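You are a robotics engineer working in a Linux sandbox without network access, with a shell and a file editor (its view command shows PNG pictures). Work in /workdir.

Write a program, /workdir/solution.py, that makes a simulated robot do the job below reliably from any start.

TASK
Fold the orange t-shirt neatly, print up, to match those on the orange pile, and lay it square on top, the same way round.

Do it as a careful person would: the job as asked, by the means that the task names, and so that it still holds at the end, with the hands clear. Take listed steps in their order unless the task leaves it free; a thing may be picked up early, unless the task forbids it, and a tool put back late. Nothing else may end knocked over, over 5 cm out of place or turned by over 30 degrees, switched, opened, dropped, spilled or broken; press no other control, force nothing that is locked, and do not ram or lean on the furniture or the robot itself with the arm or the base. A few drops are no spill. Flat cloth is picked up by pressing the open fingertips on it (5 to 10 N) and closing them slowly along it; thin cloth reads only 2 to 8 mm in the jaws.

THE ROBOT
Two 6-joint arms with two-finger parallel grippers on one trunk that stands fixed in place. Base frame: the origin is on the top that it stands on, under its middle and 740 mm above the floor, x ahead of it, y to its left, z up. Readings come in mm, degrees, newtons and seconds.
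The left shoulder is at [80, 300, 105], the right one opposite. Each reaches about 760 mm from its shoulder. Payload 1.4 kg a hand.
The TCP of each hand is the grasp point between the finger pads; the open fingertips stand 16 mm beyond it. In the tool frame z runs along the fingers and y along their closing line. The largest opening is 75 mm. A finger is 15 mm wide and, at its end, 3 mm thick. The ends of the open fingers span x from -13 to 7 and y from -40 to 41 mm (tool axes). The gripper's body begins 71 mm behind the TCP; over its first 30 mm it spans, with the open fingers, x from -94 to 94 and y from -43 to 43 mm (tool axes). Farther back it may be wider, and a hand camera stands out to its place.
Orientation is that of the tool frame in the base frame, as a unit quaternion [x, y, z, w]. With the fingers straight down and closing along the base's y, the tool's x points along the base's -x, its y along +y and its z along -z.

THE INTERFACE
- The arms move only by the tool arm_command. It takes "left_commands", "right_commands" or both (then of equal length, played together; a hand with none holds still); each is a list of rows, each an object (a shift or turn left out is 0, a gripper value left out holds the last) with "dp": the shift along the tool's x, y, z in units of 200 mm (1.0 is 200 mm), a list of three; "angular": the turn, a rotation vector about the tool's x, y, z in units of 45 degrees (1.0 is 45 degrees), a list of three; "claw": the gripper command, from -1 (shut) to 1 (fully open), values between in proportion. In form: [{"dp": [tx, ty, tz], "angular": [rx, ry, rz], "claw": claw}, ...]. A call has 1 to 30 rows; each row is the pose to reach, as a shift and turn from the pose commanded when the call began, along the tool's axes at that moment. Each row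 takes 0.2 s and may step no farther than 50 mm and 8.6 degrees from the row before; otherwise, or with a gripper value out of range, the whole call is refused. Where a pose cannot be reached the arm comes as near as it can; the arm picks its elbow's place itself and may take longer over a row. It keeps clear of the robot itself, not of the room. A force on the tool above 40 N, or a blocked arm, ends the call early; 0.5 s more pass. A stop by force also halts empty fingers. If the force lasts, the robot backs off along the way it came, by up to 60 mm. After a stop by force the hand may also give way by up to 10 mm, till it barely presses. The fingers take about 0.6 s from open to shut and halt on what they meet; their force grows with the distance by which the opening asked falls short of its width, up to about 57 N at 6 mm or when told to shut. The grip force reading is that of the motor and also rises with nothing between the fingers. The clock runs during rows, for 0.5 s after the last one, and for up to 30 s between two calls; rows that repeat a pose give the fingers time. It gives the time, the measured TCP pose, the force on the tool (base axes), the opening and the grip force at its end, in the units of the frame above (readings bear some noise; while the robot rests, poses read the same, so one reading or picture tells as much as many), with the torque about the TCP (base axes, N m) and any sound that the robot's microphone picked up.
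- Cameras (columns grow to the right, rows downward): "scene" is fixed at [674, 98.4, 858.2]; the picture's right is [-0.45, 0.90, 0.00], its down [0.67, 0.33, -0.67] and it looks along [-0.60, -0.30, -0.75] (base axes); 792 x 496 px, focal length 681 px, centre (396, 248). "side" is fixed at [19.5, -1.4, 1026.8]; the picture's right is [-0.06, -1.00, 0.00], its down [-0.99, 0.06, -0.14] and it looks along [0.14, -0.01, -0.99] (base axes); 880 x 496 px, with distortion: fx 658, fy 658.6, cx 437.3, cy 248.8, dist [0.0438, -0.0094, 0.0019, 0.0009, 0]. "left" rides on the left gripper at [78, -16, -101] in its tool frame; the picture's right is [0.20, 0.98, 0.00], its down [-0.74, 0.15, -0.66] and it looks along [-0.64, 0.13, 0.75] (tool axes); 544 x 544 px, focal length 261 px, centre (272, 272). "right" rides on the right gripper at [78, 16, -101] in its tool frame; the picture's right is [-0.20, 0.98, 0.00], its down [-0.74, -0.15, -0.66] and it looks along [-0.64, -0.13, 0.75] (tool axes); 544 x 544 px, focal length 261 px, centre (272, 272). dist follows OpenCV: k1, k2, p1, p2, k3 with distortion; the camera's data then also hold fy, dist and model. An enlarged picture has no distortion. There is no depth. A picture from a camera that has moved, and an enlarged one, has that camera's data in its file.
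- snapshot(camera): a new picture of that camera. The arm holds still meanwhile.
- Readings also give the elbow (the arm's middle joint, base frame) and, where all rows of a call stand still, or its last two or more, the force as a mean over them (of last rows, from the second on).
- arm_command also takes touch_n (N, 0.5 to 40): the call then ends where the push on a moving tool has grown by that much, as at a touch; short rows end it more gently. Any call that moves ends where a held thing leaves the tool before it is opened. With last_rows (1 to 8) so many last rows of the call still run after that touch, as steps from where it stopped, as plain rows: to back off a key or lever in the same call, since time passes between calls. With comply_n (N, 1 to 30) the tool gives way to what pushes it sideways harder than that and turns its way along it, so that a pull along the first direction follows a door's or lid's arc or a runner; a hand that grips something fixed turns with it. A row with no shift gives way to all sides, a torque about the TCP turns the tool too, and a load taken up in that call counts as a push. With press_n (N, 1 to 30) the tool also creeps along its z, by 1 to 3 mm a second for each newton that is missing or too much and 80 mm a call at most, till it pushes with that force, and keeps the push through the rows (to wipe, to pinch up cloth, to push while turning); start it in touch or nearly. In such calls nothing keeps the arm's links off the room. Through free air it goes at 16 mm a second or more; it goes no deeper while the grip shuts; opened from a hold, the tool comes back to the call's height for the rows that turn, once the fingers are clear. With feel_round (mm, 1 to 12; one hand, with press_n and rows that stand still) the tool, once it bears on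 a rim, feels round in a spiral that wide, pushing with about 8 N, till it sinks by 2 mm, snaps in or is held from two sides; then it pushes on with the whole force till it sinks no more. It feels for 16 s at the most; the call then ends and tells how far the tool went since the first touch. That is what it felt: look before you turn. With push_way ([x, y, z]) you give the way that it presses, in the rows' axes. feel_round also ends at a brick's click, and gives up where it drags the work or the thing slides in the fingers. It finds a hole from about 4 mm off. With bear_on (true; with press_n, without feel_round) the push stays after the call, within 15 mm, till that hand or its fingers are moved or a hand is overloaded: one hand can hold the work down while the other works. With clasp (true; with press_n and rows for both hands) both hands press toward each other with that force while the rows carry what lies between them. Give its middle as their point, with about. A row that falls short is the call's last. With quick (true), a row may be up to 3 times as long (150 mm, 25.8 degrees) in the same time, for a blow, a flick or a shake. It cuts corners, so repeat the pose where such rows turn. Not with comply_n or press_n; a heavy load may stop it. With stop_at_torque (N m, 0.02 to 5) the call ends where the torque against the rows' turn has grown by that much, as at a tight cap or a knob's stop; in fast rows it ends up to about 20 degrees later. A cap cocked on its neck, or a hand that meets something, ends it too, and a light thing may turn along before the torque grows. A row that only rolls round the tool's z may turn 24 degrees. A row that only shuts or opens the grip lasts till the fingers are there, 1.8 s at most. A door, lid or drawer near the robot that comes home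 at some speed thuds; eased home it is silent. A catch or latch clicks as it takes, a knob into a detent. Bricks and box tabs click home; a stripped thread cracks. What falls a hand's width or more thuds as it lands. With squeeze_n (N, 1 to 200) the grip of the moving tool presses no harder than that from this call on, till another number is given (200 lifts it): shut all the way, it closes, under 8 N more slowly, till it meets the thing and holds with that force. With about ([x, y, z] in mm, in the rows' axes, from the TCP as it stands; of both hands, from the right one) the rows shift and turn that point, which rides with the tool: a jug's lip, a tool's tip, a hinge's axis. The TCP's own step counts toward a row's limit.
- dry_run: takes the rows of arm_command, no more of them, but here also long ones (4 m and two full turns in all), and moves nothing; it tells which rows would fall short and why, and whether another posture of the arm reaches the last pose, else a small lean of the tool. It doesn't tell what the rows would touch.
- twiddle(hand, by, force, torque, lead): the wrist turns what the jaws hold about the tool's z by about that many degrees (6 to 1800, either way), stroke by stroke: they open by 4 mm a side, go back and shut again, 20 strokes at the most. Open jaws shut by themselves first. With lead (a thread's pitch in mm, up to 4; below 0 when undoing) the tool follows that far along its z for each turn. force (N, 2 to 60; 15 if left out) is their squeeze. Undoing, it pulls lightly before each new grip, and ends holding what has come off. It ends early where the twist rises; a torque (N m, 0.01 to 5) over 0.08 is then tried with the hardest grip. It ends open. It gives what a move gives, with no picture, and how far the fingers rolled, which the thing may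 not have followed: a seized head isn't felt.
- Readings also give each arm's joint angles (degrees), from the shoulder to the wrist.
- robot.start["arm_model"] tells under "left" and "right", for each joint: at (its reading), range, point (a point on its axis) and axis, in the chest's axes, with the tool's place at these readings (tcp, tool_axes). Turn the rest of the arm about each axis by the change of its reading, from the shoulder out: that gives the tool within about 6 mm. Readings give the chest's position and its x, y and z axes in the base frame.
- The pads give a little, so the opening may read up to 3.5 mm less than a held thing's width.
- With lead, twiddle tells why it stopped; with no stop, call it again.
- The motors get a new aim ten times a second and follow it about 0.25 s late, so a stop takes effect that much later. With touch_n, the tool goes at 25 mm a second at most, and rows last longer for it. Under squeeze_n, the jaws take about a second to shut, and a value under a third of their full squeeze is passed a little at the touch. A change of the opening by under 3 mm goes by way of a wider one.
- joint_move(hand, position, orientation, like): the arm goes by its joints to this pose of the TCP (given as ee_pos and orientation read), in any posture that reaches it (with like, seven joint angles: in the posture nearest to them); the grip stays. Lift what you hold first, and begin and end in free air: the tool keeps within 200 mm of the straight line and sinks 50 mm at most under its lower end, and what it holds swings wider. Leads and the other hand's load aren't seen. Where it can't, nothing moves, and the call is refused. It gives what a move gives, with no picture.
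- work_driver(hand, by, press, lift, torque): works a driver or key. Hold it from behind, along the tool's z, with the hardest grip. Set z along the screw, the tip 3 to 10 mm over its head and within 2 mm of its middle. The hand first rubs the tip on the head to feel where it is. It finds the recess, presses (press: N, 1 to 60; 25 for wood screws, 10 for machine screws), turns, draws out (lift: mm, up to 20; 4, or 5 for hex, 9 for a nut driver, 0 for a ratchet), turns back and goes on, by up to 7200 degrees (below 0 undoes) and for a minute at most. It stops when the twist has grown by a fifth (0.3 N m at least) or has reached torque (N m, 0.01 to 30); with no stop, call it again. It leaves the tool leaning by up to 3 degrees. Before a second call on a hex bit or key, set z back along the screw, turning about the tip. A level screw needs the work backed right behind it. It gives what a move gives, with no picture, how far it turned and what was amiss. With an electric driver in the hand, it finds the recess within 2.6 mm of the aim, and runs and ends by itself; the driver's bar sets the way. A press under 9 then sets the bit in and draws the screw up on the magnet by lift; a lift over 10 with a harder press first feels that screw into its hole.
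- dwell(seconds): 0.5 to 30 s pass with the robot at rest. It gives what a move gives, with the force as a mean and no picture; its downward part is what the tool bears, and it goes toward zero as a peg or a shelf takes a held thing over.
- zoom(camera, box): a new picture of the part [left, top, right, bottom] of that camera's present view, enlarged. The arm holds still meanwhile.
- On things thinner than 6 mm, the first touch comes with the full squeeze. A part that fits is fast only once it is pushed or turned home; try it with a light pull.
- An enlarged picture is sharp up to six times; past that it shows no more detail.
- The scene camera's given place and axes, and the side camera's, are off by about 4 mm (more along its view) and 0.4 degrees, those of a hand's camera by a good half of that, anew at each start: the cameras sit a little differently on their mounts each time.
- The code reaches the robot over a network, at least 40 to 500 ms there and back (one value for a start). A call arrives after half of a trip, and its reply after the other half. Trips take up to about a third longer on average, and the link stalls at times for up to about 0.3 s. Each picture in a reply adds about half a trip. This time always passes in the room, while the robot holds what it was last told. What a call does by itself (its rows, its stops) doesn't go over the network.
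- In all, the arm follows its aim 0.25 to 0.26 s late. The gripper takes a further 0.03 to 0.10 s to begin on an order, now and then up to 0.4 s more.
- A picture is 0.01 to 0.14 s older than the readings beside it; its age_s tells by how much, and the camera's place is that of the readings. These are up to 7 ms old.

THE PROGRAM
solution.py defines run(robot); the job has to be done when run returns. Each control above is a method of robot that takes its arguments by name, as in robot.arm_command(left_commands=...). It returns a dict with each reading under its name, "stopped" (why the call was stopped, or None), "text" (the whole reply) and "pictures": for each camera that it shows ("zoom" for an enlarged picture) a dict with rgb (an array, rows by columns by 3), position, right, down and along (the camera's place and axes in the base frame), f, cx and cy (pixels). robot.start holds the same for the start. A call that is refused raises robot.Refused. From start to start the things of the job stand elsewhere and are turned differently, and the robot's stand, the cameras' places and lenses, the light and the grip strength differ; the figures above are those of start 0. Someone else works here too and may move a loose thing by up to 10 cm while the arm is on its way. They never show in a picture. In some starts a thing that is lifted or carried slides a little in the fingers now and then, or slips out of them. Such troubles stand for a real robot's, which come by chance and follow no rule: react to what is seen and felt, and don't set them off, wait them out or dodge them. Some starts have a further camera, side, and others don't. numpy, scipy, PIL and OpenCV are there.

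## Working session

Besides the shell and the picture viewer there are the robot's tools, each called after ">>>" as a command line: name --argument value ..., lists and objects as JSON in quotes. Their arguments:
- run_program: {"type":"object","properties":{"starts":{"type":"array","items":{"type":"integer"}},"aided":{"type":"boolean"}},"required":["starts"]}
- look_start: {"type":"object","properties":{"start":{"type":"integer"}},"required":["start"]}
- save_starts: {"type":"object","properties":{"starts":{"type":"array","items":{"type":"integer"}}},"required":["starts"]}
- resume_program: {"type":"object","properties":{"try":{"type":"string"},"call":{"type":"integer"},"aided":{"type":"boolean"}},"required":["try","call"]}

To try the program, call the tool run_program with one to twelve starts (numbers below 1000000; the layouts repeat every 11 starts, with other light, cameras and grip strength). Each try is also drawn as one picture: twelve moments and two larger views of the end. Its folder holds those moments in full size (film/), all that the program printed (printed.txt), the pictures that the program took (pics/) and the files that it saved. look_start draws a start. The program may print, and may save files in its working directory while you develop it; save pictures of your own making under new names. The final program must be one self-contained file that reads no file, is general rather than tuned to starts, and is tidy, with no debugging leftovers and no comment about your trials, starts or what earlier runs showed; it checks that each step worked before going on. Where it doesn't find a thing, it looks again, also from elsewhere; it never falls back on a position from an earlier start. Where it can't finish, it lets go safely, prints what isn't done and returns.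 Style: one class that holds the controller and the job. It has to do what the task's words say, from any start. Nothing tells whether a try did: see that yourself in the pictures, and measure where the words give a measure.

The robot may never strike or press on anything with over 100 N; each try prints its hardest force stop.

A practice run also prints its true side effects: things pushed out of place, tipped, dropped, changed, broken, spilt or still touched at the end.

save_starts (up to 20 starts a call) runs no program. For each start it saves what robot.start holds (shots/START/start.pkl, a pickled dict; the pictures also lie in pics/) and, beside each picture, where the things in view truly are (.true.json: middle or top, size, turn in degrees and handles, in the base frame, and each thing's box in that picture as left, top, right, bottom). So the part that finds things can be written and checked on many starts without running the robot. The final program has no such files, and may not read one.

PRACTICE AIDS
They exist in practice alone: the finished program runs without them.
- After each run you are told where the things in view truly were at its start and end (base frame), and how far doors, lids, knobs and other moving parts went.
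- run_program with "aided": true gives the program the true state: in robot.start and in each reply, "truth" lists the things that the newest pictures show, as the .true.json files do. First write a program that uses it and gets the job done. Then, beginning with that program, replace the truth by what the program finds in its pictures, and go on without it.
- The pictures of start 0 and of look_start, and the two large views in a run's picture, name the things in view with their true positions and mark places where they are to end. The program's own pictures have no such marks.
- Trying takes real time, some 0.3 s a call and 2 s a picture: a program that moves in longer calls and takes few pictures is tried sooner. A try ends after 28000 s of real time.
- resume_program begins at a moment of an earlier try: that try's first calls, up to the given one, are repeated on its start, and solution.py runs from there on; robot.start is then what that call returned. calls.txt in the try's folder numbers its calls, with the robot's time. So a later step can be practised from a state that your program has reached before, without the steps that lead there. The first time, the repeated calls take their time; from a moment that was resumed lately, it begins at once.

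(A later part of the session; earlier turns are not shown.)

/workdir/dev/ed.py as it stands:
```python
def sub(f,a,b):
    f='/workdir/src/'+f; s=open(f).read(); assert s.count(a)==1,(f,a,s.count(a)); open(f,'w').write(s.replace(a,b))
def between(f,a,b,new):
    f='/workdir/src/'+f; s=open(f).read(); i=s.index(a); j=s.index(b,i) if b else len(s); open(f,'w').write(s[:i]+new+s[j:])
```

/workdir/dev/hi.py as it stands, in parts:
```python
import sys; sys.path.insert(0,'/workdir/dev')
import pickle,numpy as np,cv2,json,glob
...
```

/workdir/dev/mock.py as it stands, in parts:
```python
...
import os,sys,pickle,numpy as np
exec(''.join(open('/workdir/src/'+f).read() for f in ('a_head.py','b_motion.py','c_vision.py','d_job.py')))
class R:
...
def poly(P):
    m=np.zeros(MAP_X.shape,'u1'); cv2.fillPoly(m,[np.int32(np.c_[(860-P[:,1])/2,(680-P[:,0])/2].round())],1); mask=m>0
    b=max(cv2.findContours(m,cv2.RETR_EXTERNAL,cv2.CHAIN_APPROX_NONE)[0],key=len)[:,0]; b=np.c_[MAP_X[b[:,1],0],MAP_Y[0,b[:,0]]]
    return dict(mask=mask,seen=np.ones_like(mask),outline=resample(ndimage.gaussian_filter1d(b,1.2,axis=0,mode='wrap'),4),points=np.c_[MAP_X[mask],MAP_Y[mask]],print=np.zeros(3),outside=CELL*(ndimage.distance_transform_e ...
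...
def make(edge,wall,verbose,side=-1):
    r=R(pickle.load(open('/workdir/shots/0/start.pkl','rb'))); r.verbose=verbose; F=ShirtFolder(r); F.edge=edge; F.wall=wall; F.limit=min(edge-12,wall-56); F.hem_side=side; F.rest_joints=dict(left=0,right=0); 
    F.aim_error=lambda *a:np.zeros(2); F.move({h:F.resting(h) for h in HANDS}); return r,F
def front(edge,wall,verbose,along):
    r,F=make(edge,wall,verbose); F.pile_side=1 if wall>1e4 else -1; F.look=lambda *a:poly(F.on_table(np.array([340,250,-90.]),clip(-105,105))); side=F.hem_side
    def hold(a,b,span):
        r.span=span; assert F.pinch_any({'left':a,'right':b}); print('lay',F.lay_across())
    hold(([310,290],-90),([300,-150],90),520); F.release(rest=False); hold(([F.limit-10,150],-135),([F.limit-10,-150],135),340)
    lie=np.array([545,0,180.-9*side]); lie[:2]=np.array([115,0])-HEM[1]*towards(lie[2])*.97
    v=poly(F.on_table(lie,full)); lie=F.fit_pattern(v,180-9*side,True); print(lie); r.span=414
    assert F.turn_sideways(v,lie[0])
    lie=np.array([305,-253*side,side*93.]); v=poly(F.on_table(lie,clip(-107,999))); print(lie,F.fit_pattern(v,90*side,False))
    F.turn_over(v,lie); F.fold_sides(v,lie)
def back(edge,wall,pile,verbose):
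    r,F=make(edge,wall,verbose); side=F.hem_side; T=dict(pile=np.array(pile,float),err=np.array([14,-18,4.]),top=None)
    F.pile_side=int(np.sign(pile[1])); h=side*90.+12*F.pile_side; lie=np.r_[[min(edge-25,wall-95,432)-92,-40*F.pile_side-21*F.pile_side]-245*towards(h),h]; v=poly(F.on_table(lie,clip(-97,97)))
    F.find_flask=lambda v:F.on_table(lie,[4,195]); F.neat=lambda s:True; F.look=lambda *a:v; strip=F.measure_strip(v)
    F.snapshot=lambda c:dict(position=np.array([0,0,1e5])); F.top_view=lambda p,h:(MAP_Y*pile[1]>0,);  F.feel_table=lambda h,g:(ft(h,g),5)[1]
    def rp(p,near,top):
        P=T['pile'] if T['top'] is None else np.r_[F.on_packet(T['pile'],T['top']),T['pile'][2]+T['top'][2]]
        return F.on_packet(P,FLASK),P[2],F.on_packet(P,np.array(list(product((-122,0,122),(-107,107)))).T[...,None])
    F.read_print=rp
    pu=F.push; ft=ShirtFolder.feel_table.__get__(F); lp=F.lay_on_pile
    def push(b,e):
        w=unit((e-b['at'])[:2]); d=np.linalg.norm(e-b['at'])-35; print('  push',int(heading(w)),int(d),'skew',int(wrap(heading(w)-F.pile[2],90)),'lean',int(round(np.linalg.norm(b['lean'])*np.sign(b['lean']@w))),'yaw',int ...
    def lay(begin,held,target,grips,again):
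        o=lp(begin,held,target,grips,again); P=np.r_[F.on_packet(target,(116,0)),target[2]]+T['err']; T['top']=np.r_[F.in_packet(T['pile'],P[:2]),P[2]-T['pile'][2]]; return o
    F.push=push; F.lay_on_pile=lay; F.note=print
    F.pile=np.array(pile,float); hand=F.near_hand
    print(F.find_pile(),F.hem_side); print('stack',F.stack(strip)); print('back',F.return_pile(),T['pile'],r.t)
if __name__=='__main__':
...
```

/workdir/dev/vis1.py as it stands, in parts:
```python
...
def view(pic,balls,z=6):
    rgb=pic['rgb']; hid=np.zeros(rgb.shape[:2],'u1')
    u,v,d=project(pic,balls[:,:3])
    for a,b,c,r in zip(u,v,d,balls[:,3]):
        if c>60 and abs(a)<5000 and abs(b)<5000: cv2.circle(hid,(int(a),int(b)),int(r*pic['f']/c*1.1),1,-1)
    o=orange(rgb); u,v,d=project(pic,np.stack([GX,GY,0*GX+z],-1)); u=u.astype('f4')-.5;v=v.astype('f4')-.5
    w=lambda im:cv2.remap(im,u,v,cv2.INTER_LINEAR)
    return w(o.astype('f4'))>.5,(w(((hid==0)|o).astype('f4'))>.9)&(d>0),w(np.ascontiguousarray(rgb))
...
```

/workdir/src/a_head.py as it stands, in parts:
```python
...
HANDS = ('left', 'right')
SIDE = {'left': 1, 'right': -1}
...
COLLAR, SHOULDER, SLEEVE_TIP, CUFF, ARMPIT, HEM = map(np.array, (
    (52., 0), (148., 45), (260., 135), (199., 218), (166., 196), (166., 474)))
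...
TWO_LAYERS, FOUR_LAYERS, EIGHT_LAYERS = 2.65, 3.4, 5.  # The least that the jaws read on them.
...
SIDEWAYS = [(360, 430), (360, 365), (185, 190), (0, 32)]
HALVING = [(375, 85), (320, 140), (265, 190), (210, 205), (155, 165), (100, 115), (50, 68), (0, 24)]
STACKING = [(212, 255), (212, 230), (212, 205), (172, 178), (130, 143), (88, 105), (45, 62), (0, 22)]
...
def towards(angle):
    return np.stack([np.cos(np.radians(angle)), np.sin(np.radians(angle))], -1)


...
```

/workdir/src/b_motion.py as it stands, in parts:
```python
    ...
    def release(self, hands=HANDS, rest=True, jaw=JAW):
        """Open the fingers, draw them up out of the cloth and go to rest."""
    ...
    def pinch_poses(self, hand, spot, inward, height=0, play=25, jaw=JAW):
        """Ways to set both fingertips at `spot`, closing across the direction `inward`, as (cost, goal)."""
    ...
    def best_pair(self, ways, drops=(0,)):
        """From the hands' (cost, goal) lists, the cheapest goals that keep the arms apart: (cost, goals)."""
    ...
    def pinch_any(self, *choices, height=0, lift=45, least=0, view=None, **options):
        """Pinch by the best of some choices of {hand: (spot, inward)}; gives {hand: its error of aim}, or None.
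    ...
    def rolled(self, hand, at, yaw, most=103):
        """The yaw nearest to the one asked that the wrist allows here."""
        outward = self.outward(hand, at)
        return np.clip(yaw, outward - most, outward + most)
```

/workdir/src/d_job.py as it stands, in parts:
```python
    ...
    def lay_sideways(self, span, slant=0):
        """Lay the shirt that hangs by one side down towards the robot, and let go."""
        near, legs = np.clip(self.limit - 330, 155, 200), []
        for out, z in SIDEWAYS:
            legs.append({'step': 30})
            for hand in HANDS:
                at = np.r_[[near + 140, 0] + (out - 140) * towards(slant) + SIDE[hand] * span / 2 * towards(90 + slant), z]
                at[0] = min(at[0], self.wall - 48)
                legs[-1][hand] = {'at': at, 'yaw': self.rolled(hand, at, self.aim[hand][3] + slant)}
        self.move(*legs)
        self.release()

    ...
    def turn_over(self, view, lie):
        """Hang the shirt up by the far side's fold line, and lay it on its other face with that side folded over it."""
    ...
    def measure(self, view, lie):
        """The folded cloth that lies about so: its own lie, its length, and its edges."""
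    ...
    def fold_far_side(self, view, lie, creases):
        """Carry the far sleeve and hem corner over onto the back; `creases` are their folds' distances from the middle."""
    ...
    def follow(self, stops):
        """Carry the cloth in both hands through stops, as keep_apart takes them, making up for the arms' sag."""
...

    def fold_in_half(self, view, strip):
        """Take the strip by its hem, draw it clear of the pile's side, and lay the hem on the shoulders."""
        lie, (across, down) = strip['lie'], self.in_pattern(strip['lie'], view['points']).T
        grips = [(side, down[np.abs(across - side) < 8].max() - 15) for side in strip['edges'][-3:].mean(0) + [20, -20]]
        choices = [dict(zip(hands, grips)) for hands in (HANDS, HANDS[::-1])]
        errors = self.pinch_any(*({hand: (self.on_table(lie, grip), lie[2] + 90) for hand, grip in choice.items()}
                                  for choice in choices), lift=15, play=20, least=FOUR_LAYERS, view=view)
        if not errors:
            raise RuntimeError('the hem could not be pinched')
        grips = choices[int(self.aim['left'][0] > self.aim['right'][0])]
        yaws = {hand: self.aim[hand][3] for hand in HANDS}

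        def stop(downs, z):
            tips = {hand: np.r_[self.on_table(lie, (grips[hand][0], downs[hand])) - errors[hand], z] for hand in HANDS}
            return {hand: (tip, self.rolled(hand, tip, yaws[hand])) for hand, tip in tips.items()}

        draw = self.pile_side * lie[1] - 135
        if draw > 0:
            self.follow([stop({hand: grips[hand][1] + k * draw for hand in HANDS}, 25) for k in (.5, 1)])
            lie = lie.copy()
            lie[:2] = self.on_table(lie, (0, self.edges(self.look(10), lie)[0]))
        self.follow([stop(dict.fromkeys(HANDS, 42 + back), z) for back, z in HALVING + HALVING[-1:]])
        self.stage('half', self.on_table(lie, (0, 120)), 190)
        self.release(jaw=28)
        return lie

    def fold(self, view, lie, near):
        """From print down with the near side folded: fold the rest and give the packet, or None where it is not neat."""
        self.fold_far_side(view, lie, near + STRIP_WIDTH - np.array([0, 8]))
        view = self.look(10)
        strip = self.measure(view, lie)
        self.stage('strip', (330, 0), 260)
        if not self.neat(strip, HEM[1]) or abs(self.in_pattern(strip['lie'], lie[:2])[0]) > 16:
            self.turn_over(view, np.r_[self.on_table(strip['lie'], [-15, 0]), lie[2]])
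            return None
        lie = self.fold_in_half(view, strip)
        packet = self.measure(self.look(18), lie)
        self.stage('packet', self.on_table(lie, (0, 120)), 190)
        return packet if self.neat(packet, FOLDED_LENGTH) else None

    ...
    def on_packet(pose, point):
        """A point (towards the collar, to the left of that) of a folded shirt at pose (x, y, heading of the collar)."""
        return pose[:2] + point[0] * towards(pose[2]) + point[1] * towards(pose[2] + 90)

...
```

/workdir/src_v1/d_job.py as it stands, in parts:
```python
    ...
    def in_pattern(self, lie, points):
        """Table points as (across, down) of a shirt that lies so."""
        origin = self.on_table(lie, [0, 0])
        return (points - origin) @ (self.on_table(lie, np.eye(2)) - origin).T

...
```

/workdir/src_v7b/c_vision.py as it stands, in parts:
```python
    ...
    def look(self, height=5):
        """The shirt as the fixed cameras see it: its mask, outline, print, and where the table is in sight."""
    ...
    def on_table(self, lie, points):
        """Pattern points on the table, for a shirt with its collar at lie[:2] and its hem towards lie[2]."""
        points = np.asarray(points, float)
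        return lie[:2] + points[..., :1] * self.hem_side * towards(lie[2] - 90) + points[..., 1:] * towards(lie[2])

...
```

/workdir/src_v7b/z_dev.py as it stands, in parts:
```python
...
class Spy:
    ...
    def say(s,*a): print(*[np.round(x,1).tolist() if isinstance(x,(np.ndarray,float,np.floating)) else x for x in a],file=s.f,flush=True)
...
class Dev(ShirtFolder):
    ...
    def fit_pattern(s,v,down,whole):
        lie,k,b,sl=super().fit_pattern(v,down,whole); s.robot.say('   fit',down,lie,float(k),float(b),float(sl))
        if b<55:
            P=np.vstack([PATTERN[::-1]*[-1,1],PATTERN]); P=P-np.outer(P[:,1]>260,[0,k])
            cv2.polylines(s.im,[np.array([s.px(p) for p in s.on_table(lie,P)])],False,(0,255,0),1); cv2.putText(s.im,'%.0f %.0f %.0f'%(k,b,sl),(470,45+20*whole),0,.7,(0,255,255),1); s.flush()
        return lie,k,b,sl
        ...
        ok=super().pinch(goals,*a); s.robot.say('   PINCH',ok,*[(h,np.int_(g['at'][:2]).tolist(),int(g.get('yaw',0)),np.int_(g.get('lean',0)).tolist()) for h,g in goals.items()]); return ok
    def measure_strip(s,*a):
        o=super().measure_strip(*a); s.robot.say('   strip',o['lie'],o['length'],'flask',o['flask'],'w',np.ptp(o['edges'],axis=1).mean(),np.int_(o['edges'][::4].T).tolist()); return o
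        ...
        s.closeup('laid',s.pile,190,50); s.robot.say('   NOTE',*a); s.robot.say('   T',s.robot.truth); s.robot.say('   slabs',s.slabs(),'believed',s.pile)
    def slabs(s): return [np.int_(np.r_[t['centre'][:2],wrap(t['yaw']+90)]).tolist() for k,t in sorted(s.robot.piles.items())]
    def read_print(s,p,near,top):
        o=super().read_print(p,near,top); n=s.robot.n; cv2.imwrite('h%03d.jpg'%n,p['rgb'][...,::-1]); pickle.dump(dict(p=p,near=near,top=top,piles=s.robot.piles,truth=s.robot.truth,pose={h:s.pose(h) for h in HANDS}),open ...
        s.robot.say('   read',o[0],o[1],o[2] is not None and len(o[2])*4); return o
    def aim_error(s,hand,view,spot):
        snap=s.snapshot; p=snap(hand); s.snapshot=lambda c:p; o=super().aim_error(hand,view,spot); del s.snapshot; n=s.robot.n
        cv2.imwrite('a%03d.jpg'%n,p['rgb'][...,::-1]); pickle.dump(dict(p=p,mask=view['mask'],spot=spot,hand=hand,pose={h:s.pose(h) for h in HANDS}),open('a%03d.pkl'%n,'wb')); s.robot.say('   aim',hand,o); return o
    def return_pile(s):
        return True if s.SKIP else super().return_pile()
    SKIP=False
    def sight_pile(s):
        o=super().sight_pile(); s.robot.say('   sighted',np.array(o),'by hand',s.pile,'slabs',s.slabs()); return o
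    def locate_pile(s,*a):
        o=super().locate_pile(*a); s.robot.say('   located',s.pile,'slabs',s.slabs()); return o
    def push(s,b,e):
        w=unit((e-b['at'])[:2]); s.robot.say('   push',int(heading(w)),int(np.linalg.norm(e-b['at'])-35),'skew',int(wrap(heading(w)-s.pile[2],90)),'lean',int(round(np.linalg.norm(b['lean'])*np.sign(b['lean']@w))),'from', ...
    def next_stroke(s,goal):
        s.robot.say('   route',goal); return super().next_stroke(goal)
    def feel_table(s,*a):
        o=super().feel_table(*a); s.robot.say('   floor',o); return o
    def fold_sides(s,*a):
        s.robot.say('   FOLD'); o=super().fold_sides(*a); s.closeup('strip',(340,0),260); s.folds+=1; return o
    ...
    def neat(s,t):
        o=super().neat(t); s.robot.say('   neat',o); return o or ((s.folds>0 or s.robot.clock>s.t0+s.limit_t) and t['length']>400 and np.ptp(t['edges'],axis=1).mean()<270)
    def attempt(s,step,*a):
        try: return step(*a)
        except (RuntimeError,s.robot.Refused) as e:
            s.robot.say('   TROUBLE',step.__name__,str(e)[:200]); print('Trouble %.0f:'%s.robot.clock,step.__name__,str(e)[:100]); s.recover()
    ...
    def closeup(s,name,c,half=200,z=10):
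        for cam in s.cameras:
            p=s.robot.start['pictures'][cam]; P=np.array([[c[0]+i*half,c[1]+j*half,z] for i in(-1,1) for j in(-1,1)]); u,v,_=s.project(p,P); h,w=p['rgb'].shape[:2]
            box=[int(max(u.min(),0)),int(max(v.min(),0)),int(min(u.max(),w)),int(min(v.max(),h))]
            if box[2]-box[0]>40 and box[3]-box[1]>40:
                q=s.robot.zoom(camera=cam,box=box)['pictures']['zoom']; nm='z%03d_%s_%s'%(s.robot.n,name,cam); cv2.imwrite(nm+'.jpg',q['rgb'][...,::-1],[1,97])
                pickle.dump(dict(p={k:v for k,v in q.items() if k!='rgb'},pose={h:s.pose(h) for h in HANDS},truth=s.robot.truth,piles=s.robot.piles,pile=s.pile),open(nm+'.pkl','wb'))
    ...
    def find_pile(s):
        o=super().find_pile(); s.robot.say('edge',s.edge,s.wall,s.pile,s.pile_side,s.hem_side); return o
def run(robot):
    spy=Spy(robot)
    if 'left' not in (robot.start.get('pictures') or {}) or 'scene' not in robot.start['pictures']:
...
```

```bash
cd /workdir; cat > /tmp/e2.py <<'EOF'
import sys; sys.path.insert(0,'/workdir/dev')
from ed import *
between('z_dev.py','    def measure_strip','    def slabs','''    def measure(s,*a):
        o=super().measure(*a); s.robot.say('   measured',o['lie'],o['length'],'w',np.ptp(o['edges'],axis=1).mean(),np.int_(o['edges'][::len(o['edges'])//10].T).tolist()); return o
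    def stage(s,name,pose,half):
        s.closeup(name,pose,half,50 if name in('hang','lay1','laid') else 10); s.robot.say('   STAGE',name,s.robot.truth)
    def note(s,*a):
        s.robot.say('   NOTE',*a); s.robot.say('   slabs',s.slabs(),'believed',s.pile)
''')
between('z_dev.py','    def fold_sides','    def attempt','''    def neat(s,t,length):
        o=super().neat(t,length); s.robot.say('   neat',o); return o or abs(t['length']-length)<60 and np.ptp(t['edges'],axis=1).mean()<260
''')
sub('z_dev.py',"o=super().find_pile(); s.robot.say(","o=super().find_pile()\n        if s.t0>100 and s.HEM: s.hem_side=s.HEM\n        s.robot.say(")
sub('z_dev.py',"    SKIP=False\n","    SKIP=False\n    HEM=-1\n")
sub('z_dev.py',"    RELAY=5\n","    RELAY=20\n")
s=open('/workdir/dev/mock.py').read()
i=s.index("    lie=np.array([305,-253*side"); j=s.index("    F.snapshot=lambda c:")
s=s[:i]+'''    near=np.clip(F.limit-330,155,200)
    lie=np.array([near+100,-240*side,side*93.]); v=poly(F.on_table(lie,clip(-107,999))); print(lie,F.fit_pattern(v,90*side,False))
    F.turn_over(v,lie); lie[2]=side*90; v=poly(F.on_table(lie,clip(-102,999))); F.fold_far_side(v,lie,np.array([102,94]))
    v=poly(F.on_table(lie,clip(-102,102))); strip=F.measure(v,lie); l2=lie.copy(); l2[1]=np.sign(l2[1])*135; F.look=lambda *a:poly(F.on_table(l2,clip(-102,102)))
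    print('half',F.fold_in_half(v,strip))
def back(edge,wall,pile,verbose):
    side=int(os.environ.get('SIDE',1))
    r,F=make(edge,wall,verbose,side); T=dict(pile=np.array(pile,float),err=np.array([14,-18,4.]),top=None)
    F.pile_side=int(np.sign(pile[1])); near=np.clip(F.limit-330,155,200); lie=np.array([near+100,-side*(135 if F.pile_side!=side else 240),side*90.]); v=poly(F.on_table(lie,clip(-105,105,244)))
    F.neat=lambda *s:True; F.look=lambda *a:v; strip=F.measure(v,lie)
'''+s[j:]
s=s.replace("P=np.r_[F.on_packet(target,(116,0)),target[2]]","P=np.r_[F.on_packet(target,(-84,0)),target[2]]")
s=s.replace("print(F.find_pile(),F.hem_side); print('stack'","print(F.find_pile(),F.hem_side); F.hem_side=side; print('stack'")
s=s.replace("r,F=make(edge,wall,verbose); F.pile_side=1 if","r,F=make(edge,wall,verbose,int(os.environ.get('SIDE',1))); F.pile_side=1 if")
open('/workdir/dev/mock.py','w').write(s)
EOF
python3 /tmp/e2.py; time python3 dev/mock.py f 2>&1 | cut -c1-200
```

```text
== (600, 600) 0
  make 7 gap 489@0 low 63 bad [0, 0] ([320, 345, 360], 43) ([320, -345, 359], 43) 
  travel 15 gap 220@14 low 63 bad [0, 0] ([309, 290, 69], 0) ([300, -150, 69], 0) 
  pinch 15 gap 220@0 low 50 bad [0, 0] ([309, 290, 64], 0) ([300, -150, 64], 0) 
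  hang_up 20 gap 220@0 low 63 bad [0, 0] ([385, 220, 540], 87) ([385, -220, 539], 87) 
  hang_up 1 gap 379@0 low 63 bad [0, 0] ([385, 240, 540], 86) ([385, -240, 539], 86) 
  hang_up 1 gap 409@0 low 63 bad [0, 0] ([385, 260, 540], 87) ([385, -260, 539], 86) 
  hang_up 1 gap 439@0 low 63 bad [0, 0] ([385, 280, 540], 87) ([385, -280, 539], 86) 
  hang_up 4 gap 443@2 low 63 bad [0, 0] ([385, 263, 540], 86) ([385, -263, 539], 86) 
  lay_across 18 gap 428@14 low 63 bad [0, 0] ([212, 264, 49], 0) ([212, -264, 49], 0) 
lay False
  release 5 gap 428@0 low 63 bad [0, 0] ([212, 264, 105], 0) ([212, -264, 105], 0) 
  travel 2 gap 428@0 low 63 bad [0, 0] ([239, 264, 155], 0) ([239, -264, 155], 0) 
  travel 18 gap 69@18 low 63 bad [0, 0] ([530, 145, 69], 19) ([526, -146, 69], 30) 
  pinch 16 gap 69@0 low 18 bad [0, 0] ([530, 145, 64], 19) ([526, -146, 64], 30) 
  hang_up 24 gap 69@0 low 63 bad [0, 0] ([385, 146, 540], 87) ([384, -146, 539], 86) 
  hang_up 1 gap 253@0 low 63 bad [0, 0] ([385, 166, 540], 87) ([384, -166, 539], 86) 
  hang_up 1 gap 288@0 low 63 bad [0, 0] ([385, 186, 540], 87) ([384, -186, 539], 87) 
  hang_up 4 gap 298@2 low 63 bad [0, 0] ([385, 173, 540], 86) ([384, -173, 539], 86) 
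  lay_across 23 gap 166@23 low 63 bad [0, 0] ([142, 171, 49], 0) ([87, -171, 49], 0) 
lay True
(array([569.9, -72.8, 171. ]), -2.6868459010426586, 2.4910564, 2.9093106)
  release 5 gap 166@0 low 63 bad [0, 0] ([142, 171, 49], 0) ([87, -171, 105], 0) 
  travel 4 gap 172@0 low 63 bad [0, 0] ([142, 171, 49], 0) ([239, -171, 155], 0) 
  travel 10 gap 142@5 low 63 bad [0, 0] ([142, 171, 49], 0) ([532, 24, 69], 34) 
  pinch 16 gap 157@13 low -1 bad [0, 0] ([142, 171, 49], 0) ([532, 24, 64], 34) 
  hang_up 14 gap 166@1 low 63 bad [0, 0] ([385, 208, 449], 65) ([384, -208, 449], 65) 
  hang_up 1 gap 355@0 low 63 bad [0, 0] ([385, 228, 449], 65) ([384, -228, 449], 65) 
  hang_up 4 gap 356@2 low 63 bad [0, 0] ([385, 210, 449], 65) ([384, -210, 449], 65) 
  lay_sideways 27 gap 287@27 low 63 bad [0, 0] ([182, 197, 31], 0) ([218, -222, 31], 0) 
  release 5 gap 287@5 low 63 bad [0, 0] ([182, 197, 87], 0) ([218, -222, 87], 0) 
  travel 11 gap 287@0 low 63 bad [0, 0] ([320, 345, 359], 43) ([320, -344, 359], 43) 
[ 300. -240.   93.] (array([ 301.3, -240.8,   93.1]), -1.9642590386580094, 2.1635015, 1.9729642)
  travel 15 gap 193@14 low 63 bad [0, 0] ([371, 216, 69], 0) ([392, -193, 69], 0) 
  pinch 15 gap 193@0 low 45 bad [0, 0] ([371, 216, 64], 0) ([392, -193, 64], 0) 
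  hang_up 12 gap 193@0 low 63 bad [0, 0] ([385, 204, 449], 58) ([385, -204, 449], 58) 
  hang_up 1 gap 253@0 low 63 bad [0, 0] ([385, 224, 449], 58) ([385, -224, 449], 58) 
  hang_up 4 gap 259@2 low 63 bad [0, 0] ([385, 210, 449], 58) ([385, -210, 449], 58) 
  lay_sideways 27 gap 161@27 low 63 bad [0, 0] ([199, 211, 31], 0) ([199, -211, 31], 0) 
  release 5 gap 161@4 low 63 bad [0, 0] ([199, 211, 87], 0) ([199, -211, 87], 0) 
  travel 19 gap 161@0 low 63 bad [0, 0] ([320, 344, 359], 43) ([320, -344, 359], 43) 
  travel 10 gap 204@9 low 63 bad [0, 0] ([450, 215, 69], 9) ([520, -102, 69], 29) 
  pinch 15 gap 204@4 low 17 bad [0, 0] ([450, 215, 31], 9) ([520, -102, 31], 29) 
  fold_far_side 17 gap 186@17 low 56 bad [0, 0] ([352, 215, 28], 29) ([294, -102, 28], 29) 
  release 5 gap 186@5 low 56 bad [0, 0] ([352, 215, 84], 29) ([294, -102, 84], 29) 
  travel 11 gap 186@2 low 63 bad [0, 0] ([320, 344, 359], 43) ([320, -344, 359], 43) 
ERR Traceback (most recent call last):
  File "/workdir/dev/mock.py", line 88, in <module>
    try: front(*a,i==0 and al==0,al)
         ~~~~~^^^^^^^^^^^^^^^^^^^^^^
  File "/workdir/dev/mock.py", line 62, in front
    print('half',F.fold_in_half(v,strip))
                 ~~~~~~~~~~~~~~^^^^^^^^^
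  File "<string>", line 959, in fold_in_half
RuntimeError: the hem could not be pinched

== (550, 550) 0
lay False
lay True
(array([567.7, -72.1, 171. ]), -0.07193548654729945, 3.3286421, 3.1321738)
[ 264. -240.   93.] (array([ 265.2, -240.7,   93.1]), -1.9230817834882064, 2.1727645, 1.9914097)
ERR Traceback (most recent call last):
  File "/workdir/dev/mock.py", line 88, in <module>
    try: front(*a,i==0 and al==0,al)
         ~~~~~^^^^^^^^^^^^^^^^^^^^^^
  File "/workdir/dev/mock.py", line 62, in front
    print('half',F.fold_in_half(v,strip))
                 ~~~~~~~~~~~~~~^^^^^^^^^
  File "<string>", line 959, in fold_in_half
RuntimeError: the hem could not be pinched

== (450, inf) 0
lay False
lay True
(array([564.9, -71.7, 171. ]), 2.384380162002268, 2.6388745, 4.0065856)
[ 255. -240.   93.] (array([ 255.3, -240.8,   92.9]), -2.2468744301744406, 2.0025446, 3.2369437)
ERR Traceback (most recent call last):
  File "/workdir/dev/mock.py", line 88, in <module>
    try: front(*a,i==0 and al==0,al)
         ~~~~~^^^^^^^^^^^^^^^^^^^^^^
  File "/workdir/dev/mock.py", line 62, in front
    print('half',F.fold_in_half(v,strip))
                 ~~~~~~~~~~~~~~^^^^^^^^^
  File "<string>", line 959, in fold_in_half
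RuntimeError: the hem could not be pinched

== (497, inf) 0
lay False
lay True
(array([565.2, -71.8, 171. ]), 2.1472546101135532, 2.5999408, 4.320698)
[ 255. -240.   93.] (array([ 255.4, -240.6,   92.9]), -1.9646230442431873, 2.0621538, 2.6734395)
ERR Traceback (most recent call last):
  File "/workdir/dev/mock.py", line 88, in <module>
    try: front(*a,i==0 and al==0,al)
         ~~~~~^^^^^^^^^^^^^^^^^^^^^^
  File "/workdir/dev/mock.py", line 62, in front
    print('half',F.fold_in_half(v,strip))
                 ~~~~~~~~~~~~~~^^^^^^^^^
  File "<string>", line 959, in fold_in_half
RuntimeError: the hem could not be pinched

real	0m10.302s
user	0m9.983s
sys	0m0.425s
```

```bash
cd /workdir; cat > /tmp/t1.py <<'EOF'
import sys; sys.argv=['x','z']; sys.path.insert(0,'/workdir/dev')
from mock import *
np.set_printoptions(precision=1,suppress=True,legacy='1.25')
r,F=make(600,600,False,1)
for play in (20,30):
 for xn in (175,220,250):
  for y in (0,60,100,140,180,220,260,300):
    o=[]
    for hands in (HANDS,HANDS[::-1]):
        ways={h:F.pinch_poses(h,np.array([x,y],float),180,0,play) for h,x in zip(hands,(xn,xn+158))}
        c,g=F.best_pair(ways,(-15,65))
        o.append('%5.1f %s'%(c,[(h[0],int(g[h]['yaw']),np.int_(g[h]['lean']).tolist()) for h in hands]) if g else 'none %s'%[len(w) for w in ways.values()])
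    print(play,xn,y,*['%-55s'%a for a in o])
EOF
python3 /tmp/t1.py
```

```text
20 175 0   4.1 [('l', 8, [34, 4]), ('r', -8, [-4, 0])]             4.1 [('r', -8, [34, -4]), ('l', 8, [-4, 0])]         
20 175 60   6.0 [('l', 0, [35, 0]), ('r', -32, [0, 0])]             4.5 [('r', 16, [33, 9]), ('l', 8, [-9, -1])]         
20 175 100   6.3 [('l', -164, [19, 5]), ('r', 32, [12, 7])]          7.0 [('r', 32, [29, 18]), ('l', 8, [-9, -1])]        
20 175 140   8.4 [('l', -164, [24, 6]), ('r', 31, [21, 13])]        10.9 [('r', 23, [31, 14]), ('l', -32, [12, -7])]      
20 175 180   8.8 [('l', -8, [34, -4]), ('r', 32, [29, 18])]         16.7 [('r', 48, [23, 26]), ('l', 23, [9, 4])]         
20 175 220 none [127, 0]                                            43.5 [('r', 48, [23, 26]), ('l', 16, [14, 4])]        
20 175 260 none [50, 0]                                            none [0, 149]                                          
20 175 300 none [17, 0]                                            none [0, 149]                                          
20 220 0   5.8 [('l', -8, [34, -4]), ('r', -24, [0, 0])]           5.8 [('r', 8, [34, 4]), ('l', 24, [0, 0])]           
20 220 60   6.3 [('l', -164, [19, 5]), ('r', 32, [12, 7])]          6.2 [('r', 171, [19, -2]), ('l', -24, [18, -8])]     
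20 220 100   7.9 [('l', -156, [22, 10]), ('r', 8, [24, 3])]          8.3 [('r', 172, [9, -1]), ('l', -39, [19, -16])]     
20 220 140   9.2 [('l', -8, [34, -4]), ('r', 39, [22, 19])]         10.4 [('r', 180, [10, 0]), ('l', -32, [25, -15])]     
20 220 180  10.0 [('l', -7, [34, -4]), ('r', 39, [26, 22])]         22.7 [('r', 8, [34, 4]), ('l', -8, [19, -2])]         
20 220 220 none [137, 0]                                            42.1 [('r', 31, [29, 18]), ('l', 15, [14, 4])]        
20 220 260 none [102, 0]                                           none [0, 135]                                          
20 220 300 none [91, 0]                                            none [0, 134]                                          
20 250 0   6.7 [('l', -164, [24, 6]), ('r', 24, [18, 8])]          6.7 [('r', 164, [24, -6]), ('l', -24, [18, -8])]     
20 250 60   7.6 [('l', -156, [22, 10]), ('r', 15, [19, 5])]         6.4 [('r', 172, [19, -2]), ('l', -24, [18, -8])]     
20 250 100   9.6 [('l', -15, [33, -9]), ('r', 40, [19, 16])]         8.5 [('r', 172, [14, -2]), ('l', -32, [21, -13])]    
20 250 140  10.7 [('l', -15, [33, -9]), ('r', 39, [26, 22])]        14.2 [('r', 172, [14, -2]), ('l', -40, [26, -22])]    
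20 250 180 none [180, 0]                                            25.1 [('r', 47, [23, 26]), ('l', 47, [-6, -7])]       
20 250 220 none [157, 0]                                            66.3 [('r', 32, [29, 18]), ('l', 32, [12, 7])]        
20 250 260 none [138, 0]                                           none [0, 124]                                          
20 250 300 none [132, 0]                                           none [0, 123]                                          
30 175 0   3.9 [('l', 12, [24, 5]), ('r', -24, [-9, 4])]           3.9 [('r', -12, [24, -5]), ('l', 24, [-9, -4])]      
30 175 60   4.2 [('l', -156, [18, 8]), ('r', 35, [8, 5])]           4.2 [('r', 24, [27, 12]), ('l', 24, [-13, -6])]      
30 175 100   4.3 [('l', -168, [19, 4]), ('r', 36, [12, 8])]          5.3 [('r', 36, [28, 20]), ('l', 12, [-14, -3])]      
30 175 140   6.3 [('l', -156, [13, 6]), ('r', 47, [16, 18])]         7.8 [('r', 47, [23, 26]), ('l', 35, [0, 0])]         
30 175 180   6.6 [('l', -12, [34, -7]), ('r', 48, [20, 22])]        11.7 [('r', 59, [17, 30]), ('l', 23, [4, 2])]         
30 175 220 none [144, 0]                                            16.3 [('r', 120, [-17, 30]), ('l', 60, [-12, -21])]   
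30 175 260 none [83, 0]                                             51.4 [('r', 72, [10, 33]), ('l', 72, [0, 0])]         
30 175 300 none [41, 0]                                            none [0, 175]                                          
30 220 0   4.3 [('l', -168, [19, 4]), ('r', 35, [12, 8])]          4.3 [('r', 168, [19, -4]), ('l', -35, [12, -8])]     
30 220 60   5.1 [('l', -156, [22, 10]), ('r', 36, [12, 8])]         5.1 [('r', 23, [31, 14]), ('l', 24, [-4, -2])]       
30 220 100   6.0 [('l', -156, [18, 8]), ('r', 48, [13, 14])]         6.2 [('r', 36, [28, 20]), ('l', 24, [-4, -2])]       
30 220 140   6.9 [('l', -24, [31, -14]), ('r', 35, [24, 17])]        8.6 [('r', 48, [23, 26]), ('l', 35, [-8, -5])]       
30 220 180   7.6 [('l', -11, [34, -7]), ('r', 47, [23, 26])]        12.9 [('r', 60, [17, 30]), ('l', 47, [-10, -11])]     
30 220 220 none [167, 0]                                            18.5 [('r', 119, [-17, 30]), ('l', 59, [-12, -21])]   
30 220 260 none [146, 0]                                            38.0 [('r', 72, [10, 33]), ('l', 72, [-6, -19])]      
30 220 300 none [135, 0]                                           none [0, 164]                                          
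30 250 0   6.4 [('l', -156, [18, 8]), ('r', 48, [16, 18])]         6.4 [('r', 156, [18, -8]), ('l', -48, [16, -18])]    
30 250 60   6.1 [('l', -156, [22, 10]), ('r', 36, [16, 11])]        5.8 [('r', 168, [19, -4]), ('l', -36, [20, -14])]    
30 250 100   6.7 [('l', -156, [22, 10]), ('r', 48, [16, 18])]        7.4 [('r', 168, [19, -4]), ('l', -36, [28, -20])]    
30 250 140   7.4 [('l', -23, [31, -14]), ('r', 47, [20, 22])]        9.9 [('r', 48, [23, 26]), ('l', 47, [-13, -14])]     
30 250 180 none [195, 0]                                            13.3 [('r', 59, [17, 30]), ('l', 59, [-12, -21])]     
30 250 220 none [186, 0]                                            18.1 [('r', 59, [17, 30]), ('l', 72, [-7, -23])]      
30 250 260 none [170, 0]                                           none [0, 147]                                          
30 250 300 none [162, 0]                                           none [0, 153]                                          
```

```bash
cd /workdir; cat > /tmp/e3.py <<'EOF'
import sys; sys.path.insert(0,'/workdir/dev')
from ed import *
sub('a_head.py',"HALVING = [(375, 85), (320, 140), (265, 190), (210, 205), (155, 165), (100, 115), (50, 68), (0, 24)]","HALVING = [(265, 195), (205, 195), (155, 160), (100, 113), (50, 66), (0, 24)]")
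sub('d_job.py',"near, legs = np.clip(self.limit - 330, 155, 200), []","near, legs = np.clip(self.limit - 330, 155, 185), []")
sub('d_job.py',"at = np.r_[[near + 140, 0] + (out - 140) * towards(slant) + SIDE[hand] * span / 2 * towards(90 + slant), z]",
"""at = np.r_[[near + 140, -self.hem_side * (near / 2 - 42)] + (out - 140) * towards(slant)
                           + SIDE[hand] * span / 2 * towards(90 + slant), z]""")
between('d_job.py','    def fold_in_half','    def fold(self','''    def fold_in_half(self, view, strip):
        """Take the strip by its hem, draw it clear of the pile's side, and lay the hem on the shoulders; gives its lie."""
        lie, (across, down) = strip['lie'].copy(), self.in_pattern(strip['lie'], view['points']).T
        grips = {hand: (side, down[np.abs(across - side) < 8].max() - 15)
                 for hand, side in zip(HANDS[::self.hem_side], strip['edges'][-3:].mean(0) + [20, -20])}
        errors = self.pinch_any({hand: (self.on_table(lie, grip), lie[2] + 90) for hand, grip in grips.items()},
                                lift=15, play=22, least=FOUR_LAYERS, view=view)
        if not errors:
            raise RuntimeError('the hem could not be pinched')
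        yaws = {hand: self.aim[hand][3] for hand in HANDS}

        def stop(down, z, erring):
            tips = {hand: np.r_[self.on_table(lie, (grips[hand][0], down)) - erring * errors[hand], z] for hand in HANDS}
            return {hand: (tip, self.rolled(hand, tip, yaws[hand])) for hand, tip in tips.items()}

        drawn = np.linspace((strip['length'] - 15, 20), (235 - self.hem_side * lie[1], 200), 5)
        self.follow([stop(down, z, 1) for down, z in drawn[1:]])
        top, _, edges = self.edges(self.look(10), lie)
        self.stage('drawn', (330, 0), 260)
        lie[:2] = self.on_table(lie, (np.median(edges[:10].mean(1)), top))
        self.follow([stop(42 + back, z, back / 300) for back, z in HALVING + HALVING[-1:]])
        self.stage('half', self.on_table(lie, (0, 120)), 190)
        self.release(jaw=28)
        return lie

''')
s=open('/workdir/dev/mock.py').read()
s=s.replace("np.clip(F.limit-330,155,200)","np.clip(F.limit-330,155,185)").replace("lie=np.array([near+100,-240*side,side*93.])","lie=np.array([near+100,-(240+near/2-42)*side,side*93.])").replace("-side*(135 if F.pile_side!=side else 240)","-side*float(os.environ.get('Y',130))")
open('/workdir/dev/mock.py','w').write(s)
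EOF
python3 /tmp/e3.py; time python3 dev/mock.py f 2>&1 | cut -c1-200 | sed -n '28,200p'
```

```text
  hang_up 1 gap 355@0 low 63 bad [0, 0] ([385, 228, 449], 65) ([384, -228, 449], 65) 
  hang_up 4 gap 356@2 low 63 bad [0, 0] ([385, 210, 449], 65) ([384, -210, 449], 65) 
  lay_sideways 28 gap 287@28 low 63 bad [0, 0] ([167, 147, 31], 0) ([203, -272, 31], 14) 
  release 5 gap 286@3 low 63 bad [0, 0] ([167, 147, 87], 0) ([203, -272, 87], 7) 
  travel 13 gap 290@0 low 63 bad [0, 0] ([320, 345, 359], 43) ([319, -345, 359], 43) 
[ 285.  -290.5   93. ] (array([ 286. , -290.9,   93. ]), -1.0271857252600334, 2.1273658, 2.7502007)
  travel 15 gap 191@14 low 63 bad [0, 0] ([356, 165, 69], 0) ([377, -243, 69], 0) 
  pinch 15 gap 191@0 low 47 bad [0, 0] ([356, 165, 64], 0) ([377, -243, 64], 0) 
  hang_up 13 gap 191@0 low 63 bad [0, 0] ([385, 204, 449], 58) ([384, -205, 449], 58) 
  hang_up 1 gap 253@0 low 63 bad [0, 0] ([385, 224, 449], 58) ([384, -225, 449], 58) 
  hang_up 4 gap 259@2 low 63 bad [0, 0] ([385, 210, 449], 58) ([384, -210, 449], 58) 
  lay_sideways 27 gap 162@27 low 63 bad [0, 0] ([184, 160, 31], 0) ([184, -261, 31], 0) 
  release 5 gap 162@5 low 63 bad [0, 0] ([184, 160, 87], 0) ([184, -261, 87], 0) 
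  travel 19 gap 162@0 low 63 bad [0, 0] ([320, 344, 359], 43) ([319, -344, 359], 43) 
  travel 9 gap 203@8 low 63 bad [0, 0] ([438, 165, 69], 4) ([506, -152, 69], 24) 
  pinch 15 gap 202@4 low 30 bad [0, 0] ([438, 165, 31], 4) ([506, -152, 31], 24) 
  fold_far_side 17 gap 178@17 low 56 bad [0, 0] ([336, 165, 28], 29) ([278, -152, 28], 29) 
  release 5 gap 178@5 low 56 bad [0, 0] ([336, 165, 84], 29) ([278, -152, 84], 29) 
  travel 12 gap 178@2 low 63 bad [0, 1] ([320, 344, 359], 43) ([319, -344, 359], 43) 
ERR Traceback (most recent call last):
  File "/workdir/dev/mock.py", line 88, in <module>
    try: front(*a,i==0 and al==0,al)
         ~~~~~^^^^^^^^^^^^^^^^^^^^^^
  File "/workdir/dev/mock.py", line 62, in front
    print('half',F.fold_in_half(v,strip))
                 ~~~~~~~~~~~~~~^^^^^^^^^
  File "<string>", line 960, in fold_in_half
RuntimeError: the hem could not be pinched

== (550, 550) 0
lay False
lay True
(array([567.7, -72.1, 171. ]), -0.07193548654729945, 3.3286421, 3.1321738)
[ 264. -280.   93.] (array([ 265.3, -280.9,   93.1]), -2.2188187389879332, 2.1017346, 2.078722)
ERR Traceback (most recent call last):
  File "/workdir/dev/mock.py", line 88, in <module>
    try: front(*a,i==0 and al==0,al)
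         ~~~~~^^^^^^^^^^^^^^^^^^^^^^
  File "/workdir/dev/mock.py", line 62, in front
    print('half',F.fold_in_half(v,strip))
                 ~~~~~~~~~~~~~~^^^^^^^^^
  File "<string>", line 960, in fold_in_half
RuntimeError: the hem could not be pinched

== (450, inf) 0
lay False
lay True
(array([564.9, -71.7, 171. ]), 2.384380162002268, 2.6388745, 4.0065856)
[ 255.  -275.5   93. ] (array([ 255.5, -275.7,   93. ]), -1.1114246052202437, 2.0834782, 2.3786192)
ERR Traceback (most recent call last):
  File "/workdir/dev/mock.py", line 88, in <module>
    try: front(*a,i==0 and al==0,al)
         ~~~~~^^^^^^^^^^^^^^^^^^^^^^
  File "/workdir/dev/mock.py", line 62, in front
    print('half',F.fold_in_half(v,strip))
                 ~~~~~~~~~~~~~~^^^^^^^^^
  File "<string>", line 960, in fold_in_half
RuntimeError: the hem could not be pinched

== (497, inf) 0
lay False
lay True
(array([565.2, -71.8, 171. ]), 2.1472546101135532, 2.5999408, 4.320698)
[ 255.  -275.5   93. ] (array([ 255.5, -275.7,   93. ]), -1.1051162630487996, 2.073003, 2.200106)
ERR Traceback (most recent call last):
  File "/workdir/dev/mock.py", line 88, in <module>
    try: front(*a,i==0 and al==0,al)
         ~~~~~^^^^^^^^^^^^^^^^^^^^^^
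  File "/workdir/dev/mock.py", line 62, in front
    print('half',F.fold_in_half(v,strip))
                 ~~~~~~~~~~~~~~^^^^^^^^^
  File "<string>", line 960, in fold_in_half
RuntimeError: the hem could not be pinched

real	0m10.746s
user	0m10.629s
sys	0m0.322s
```

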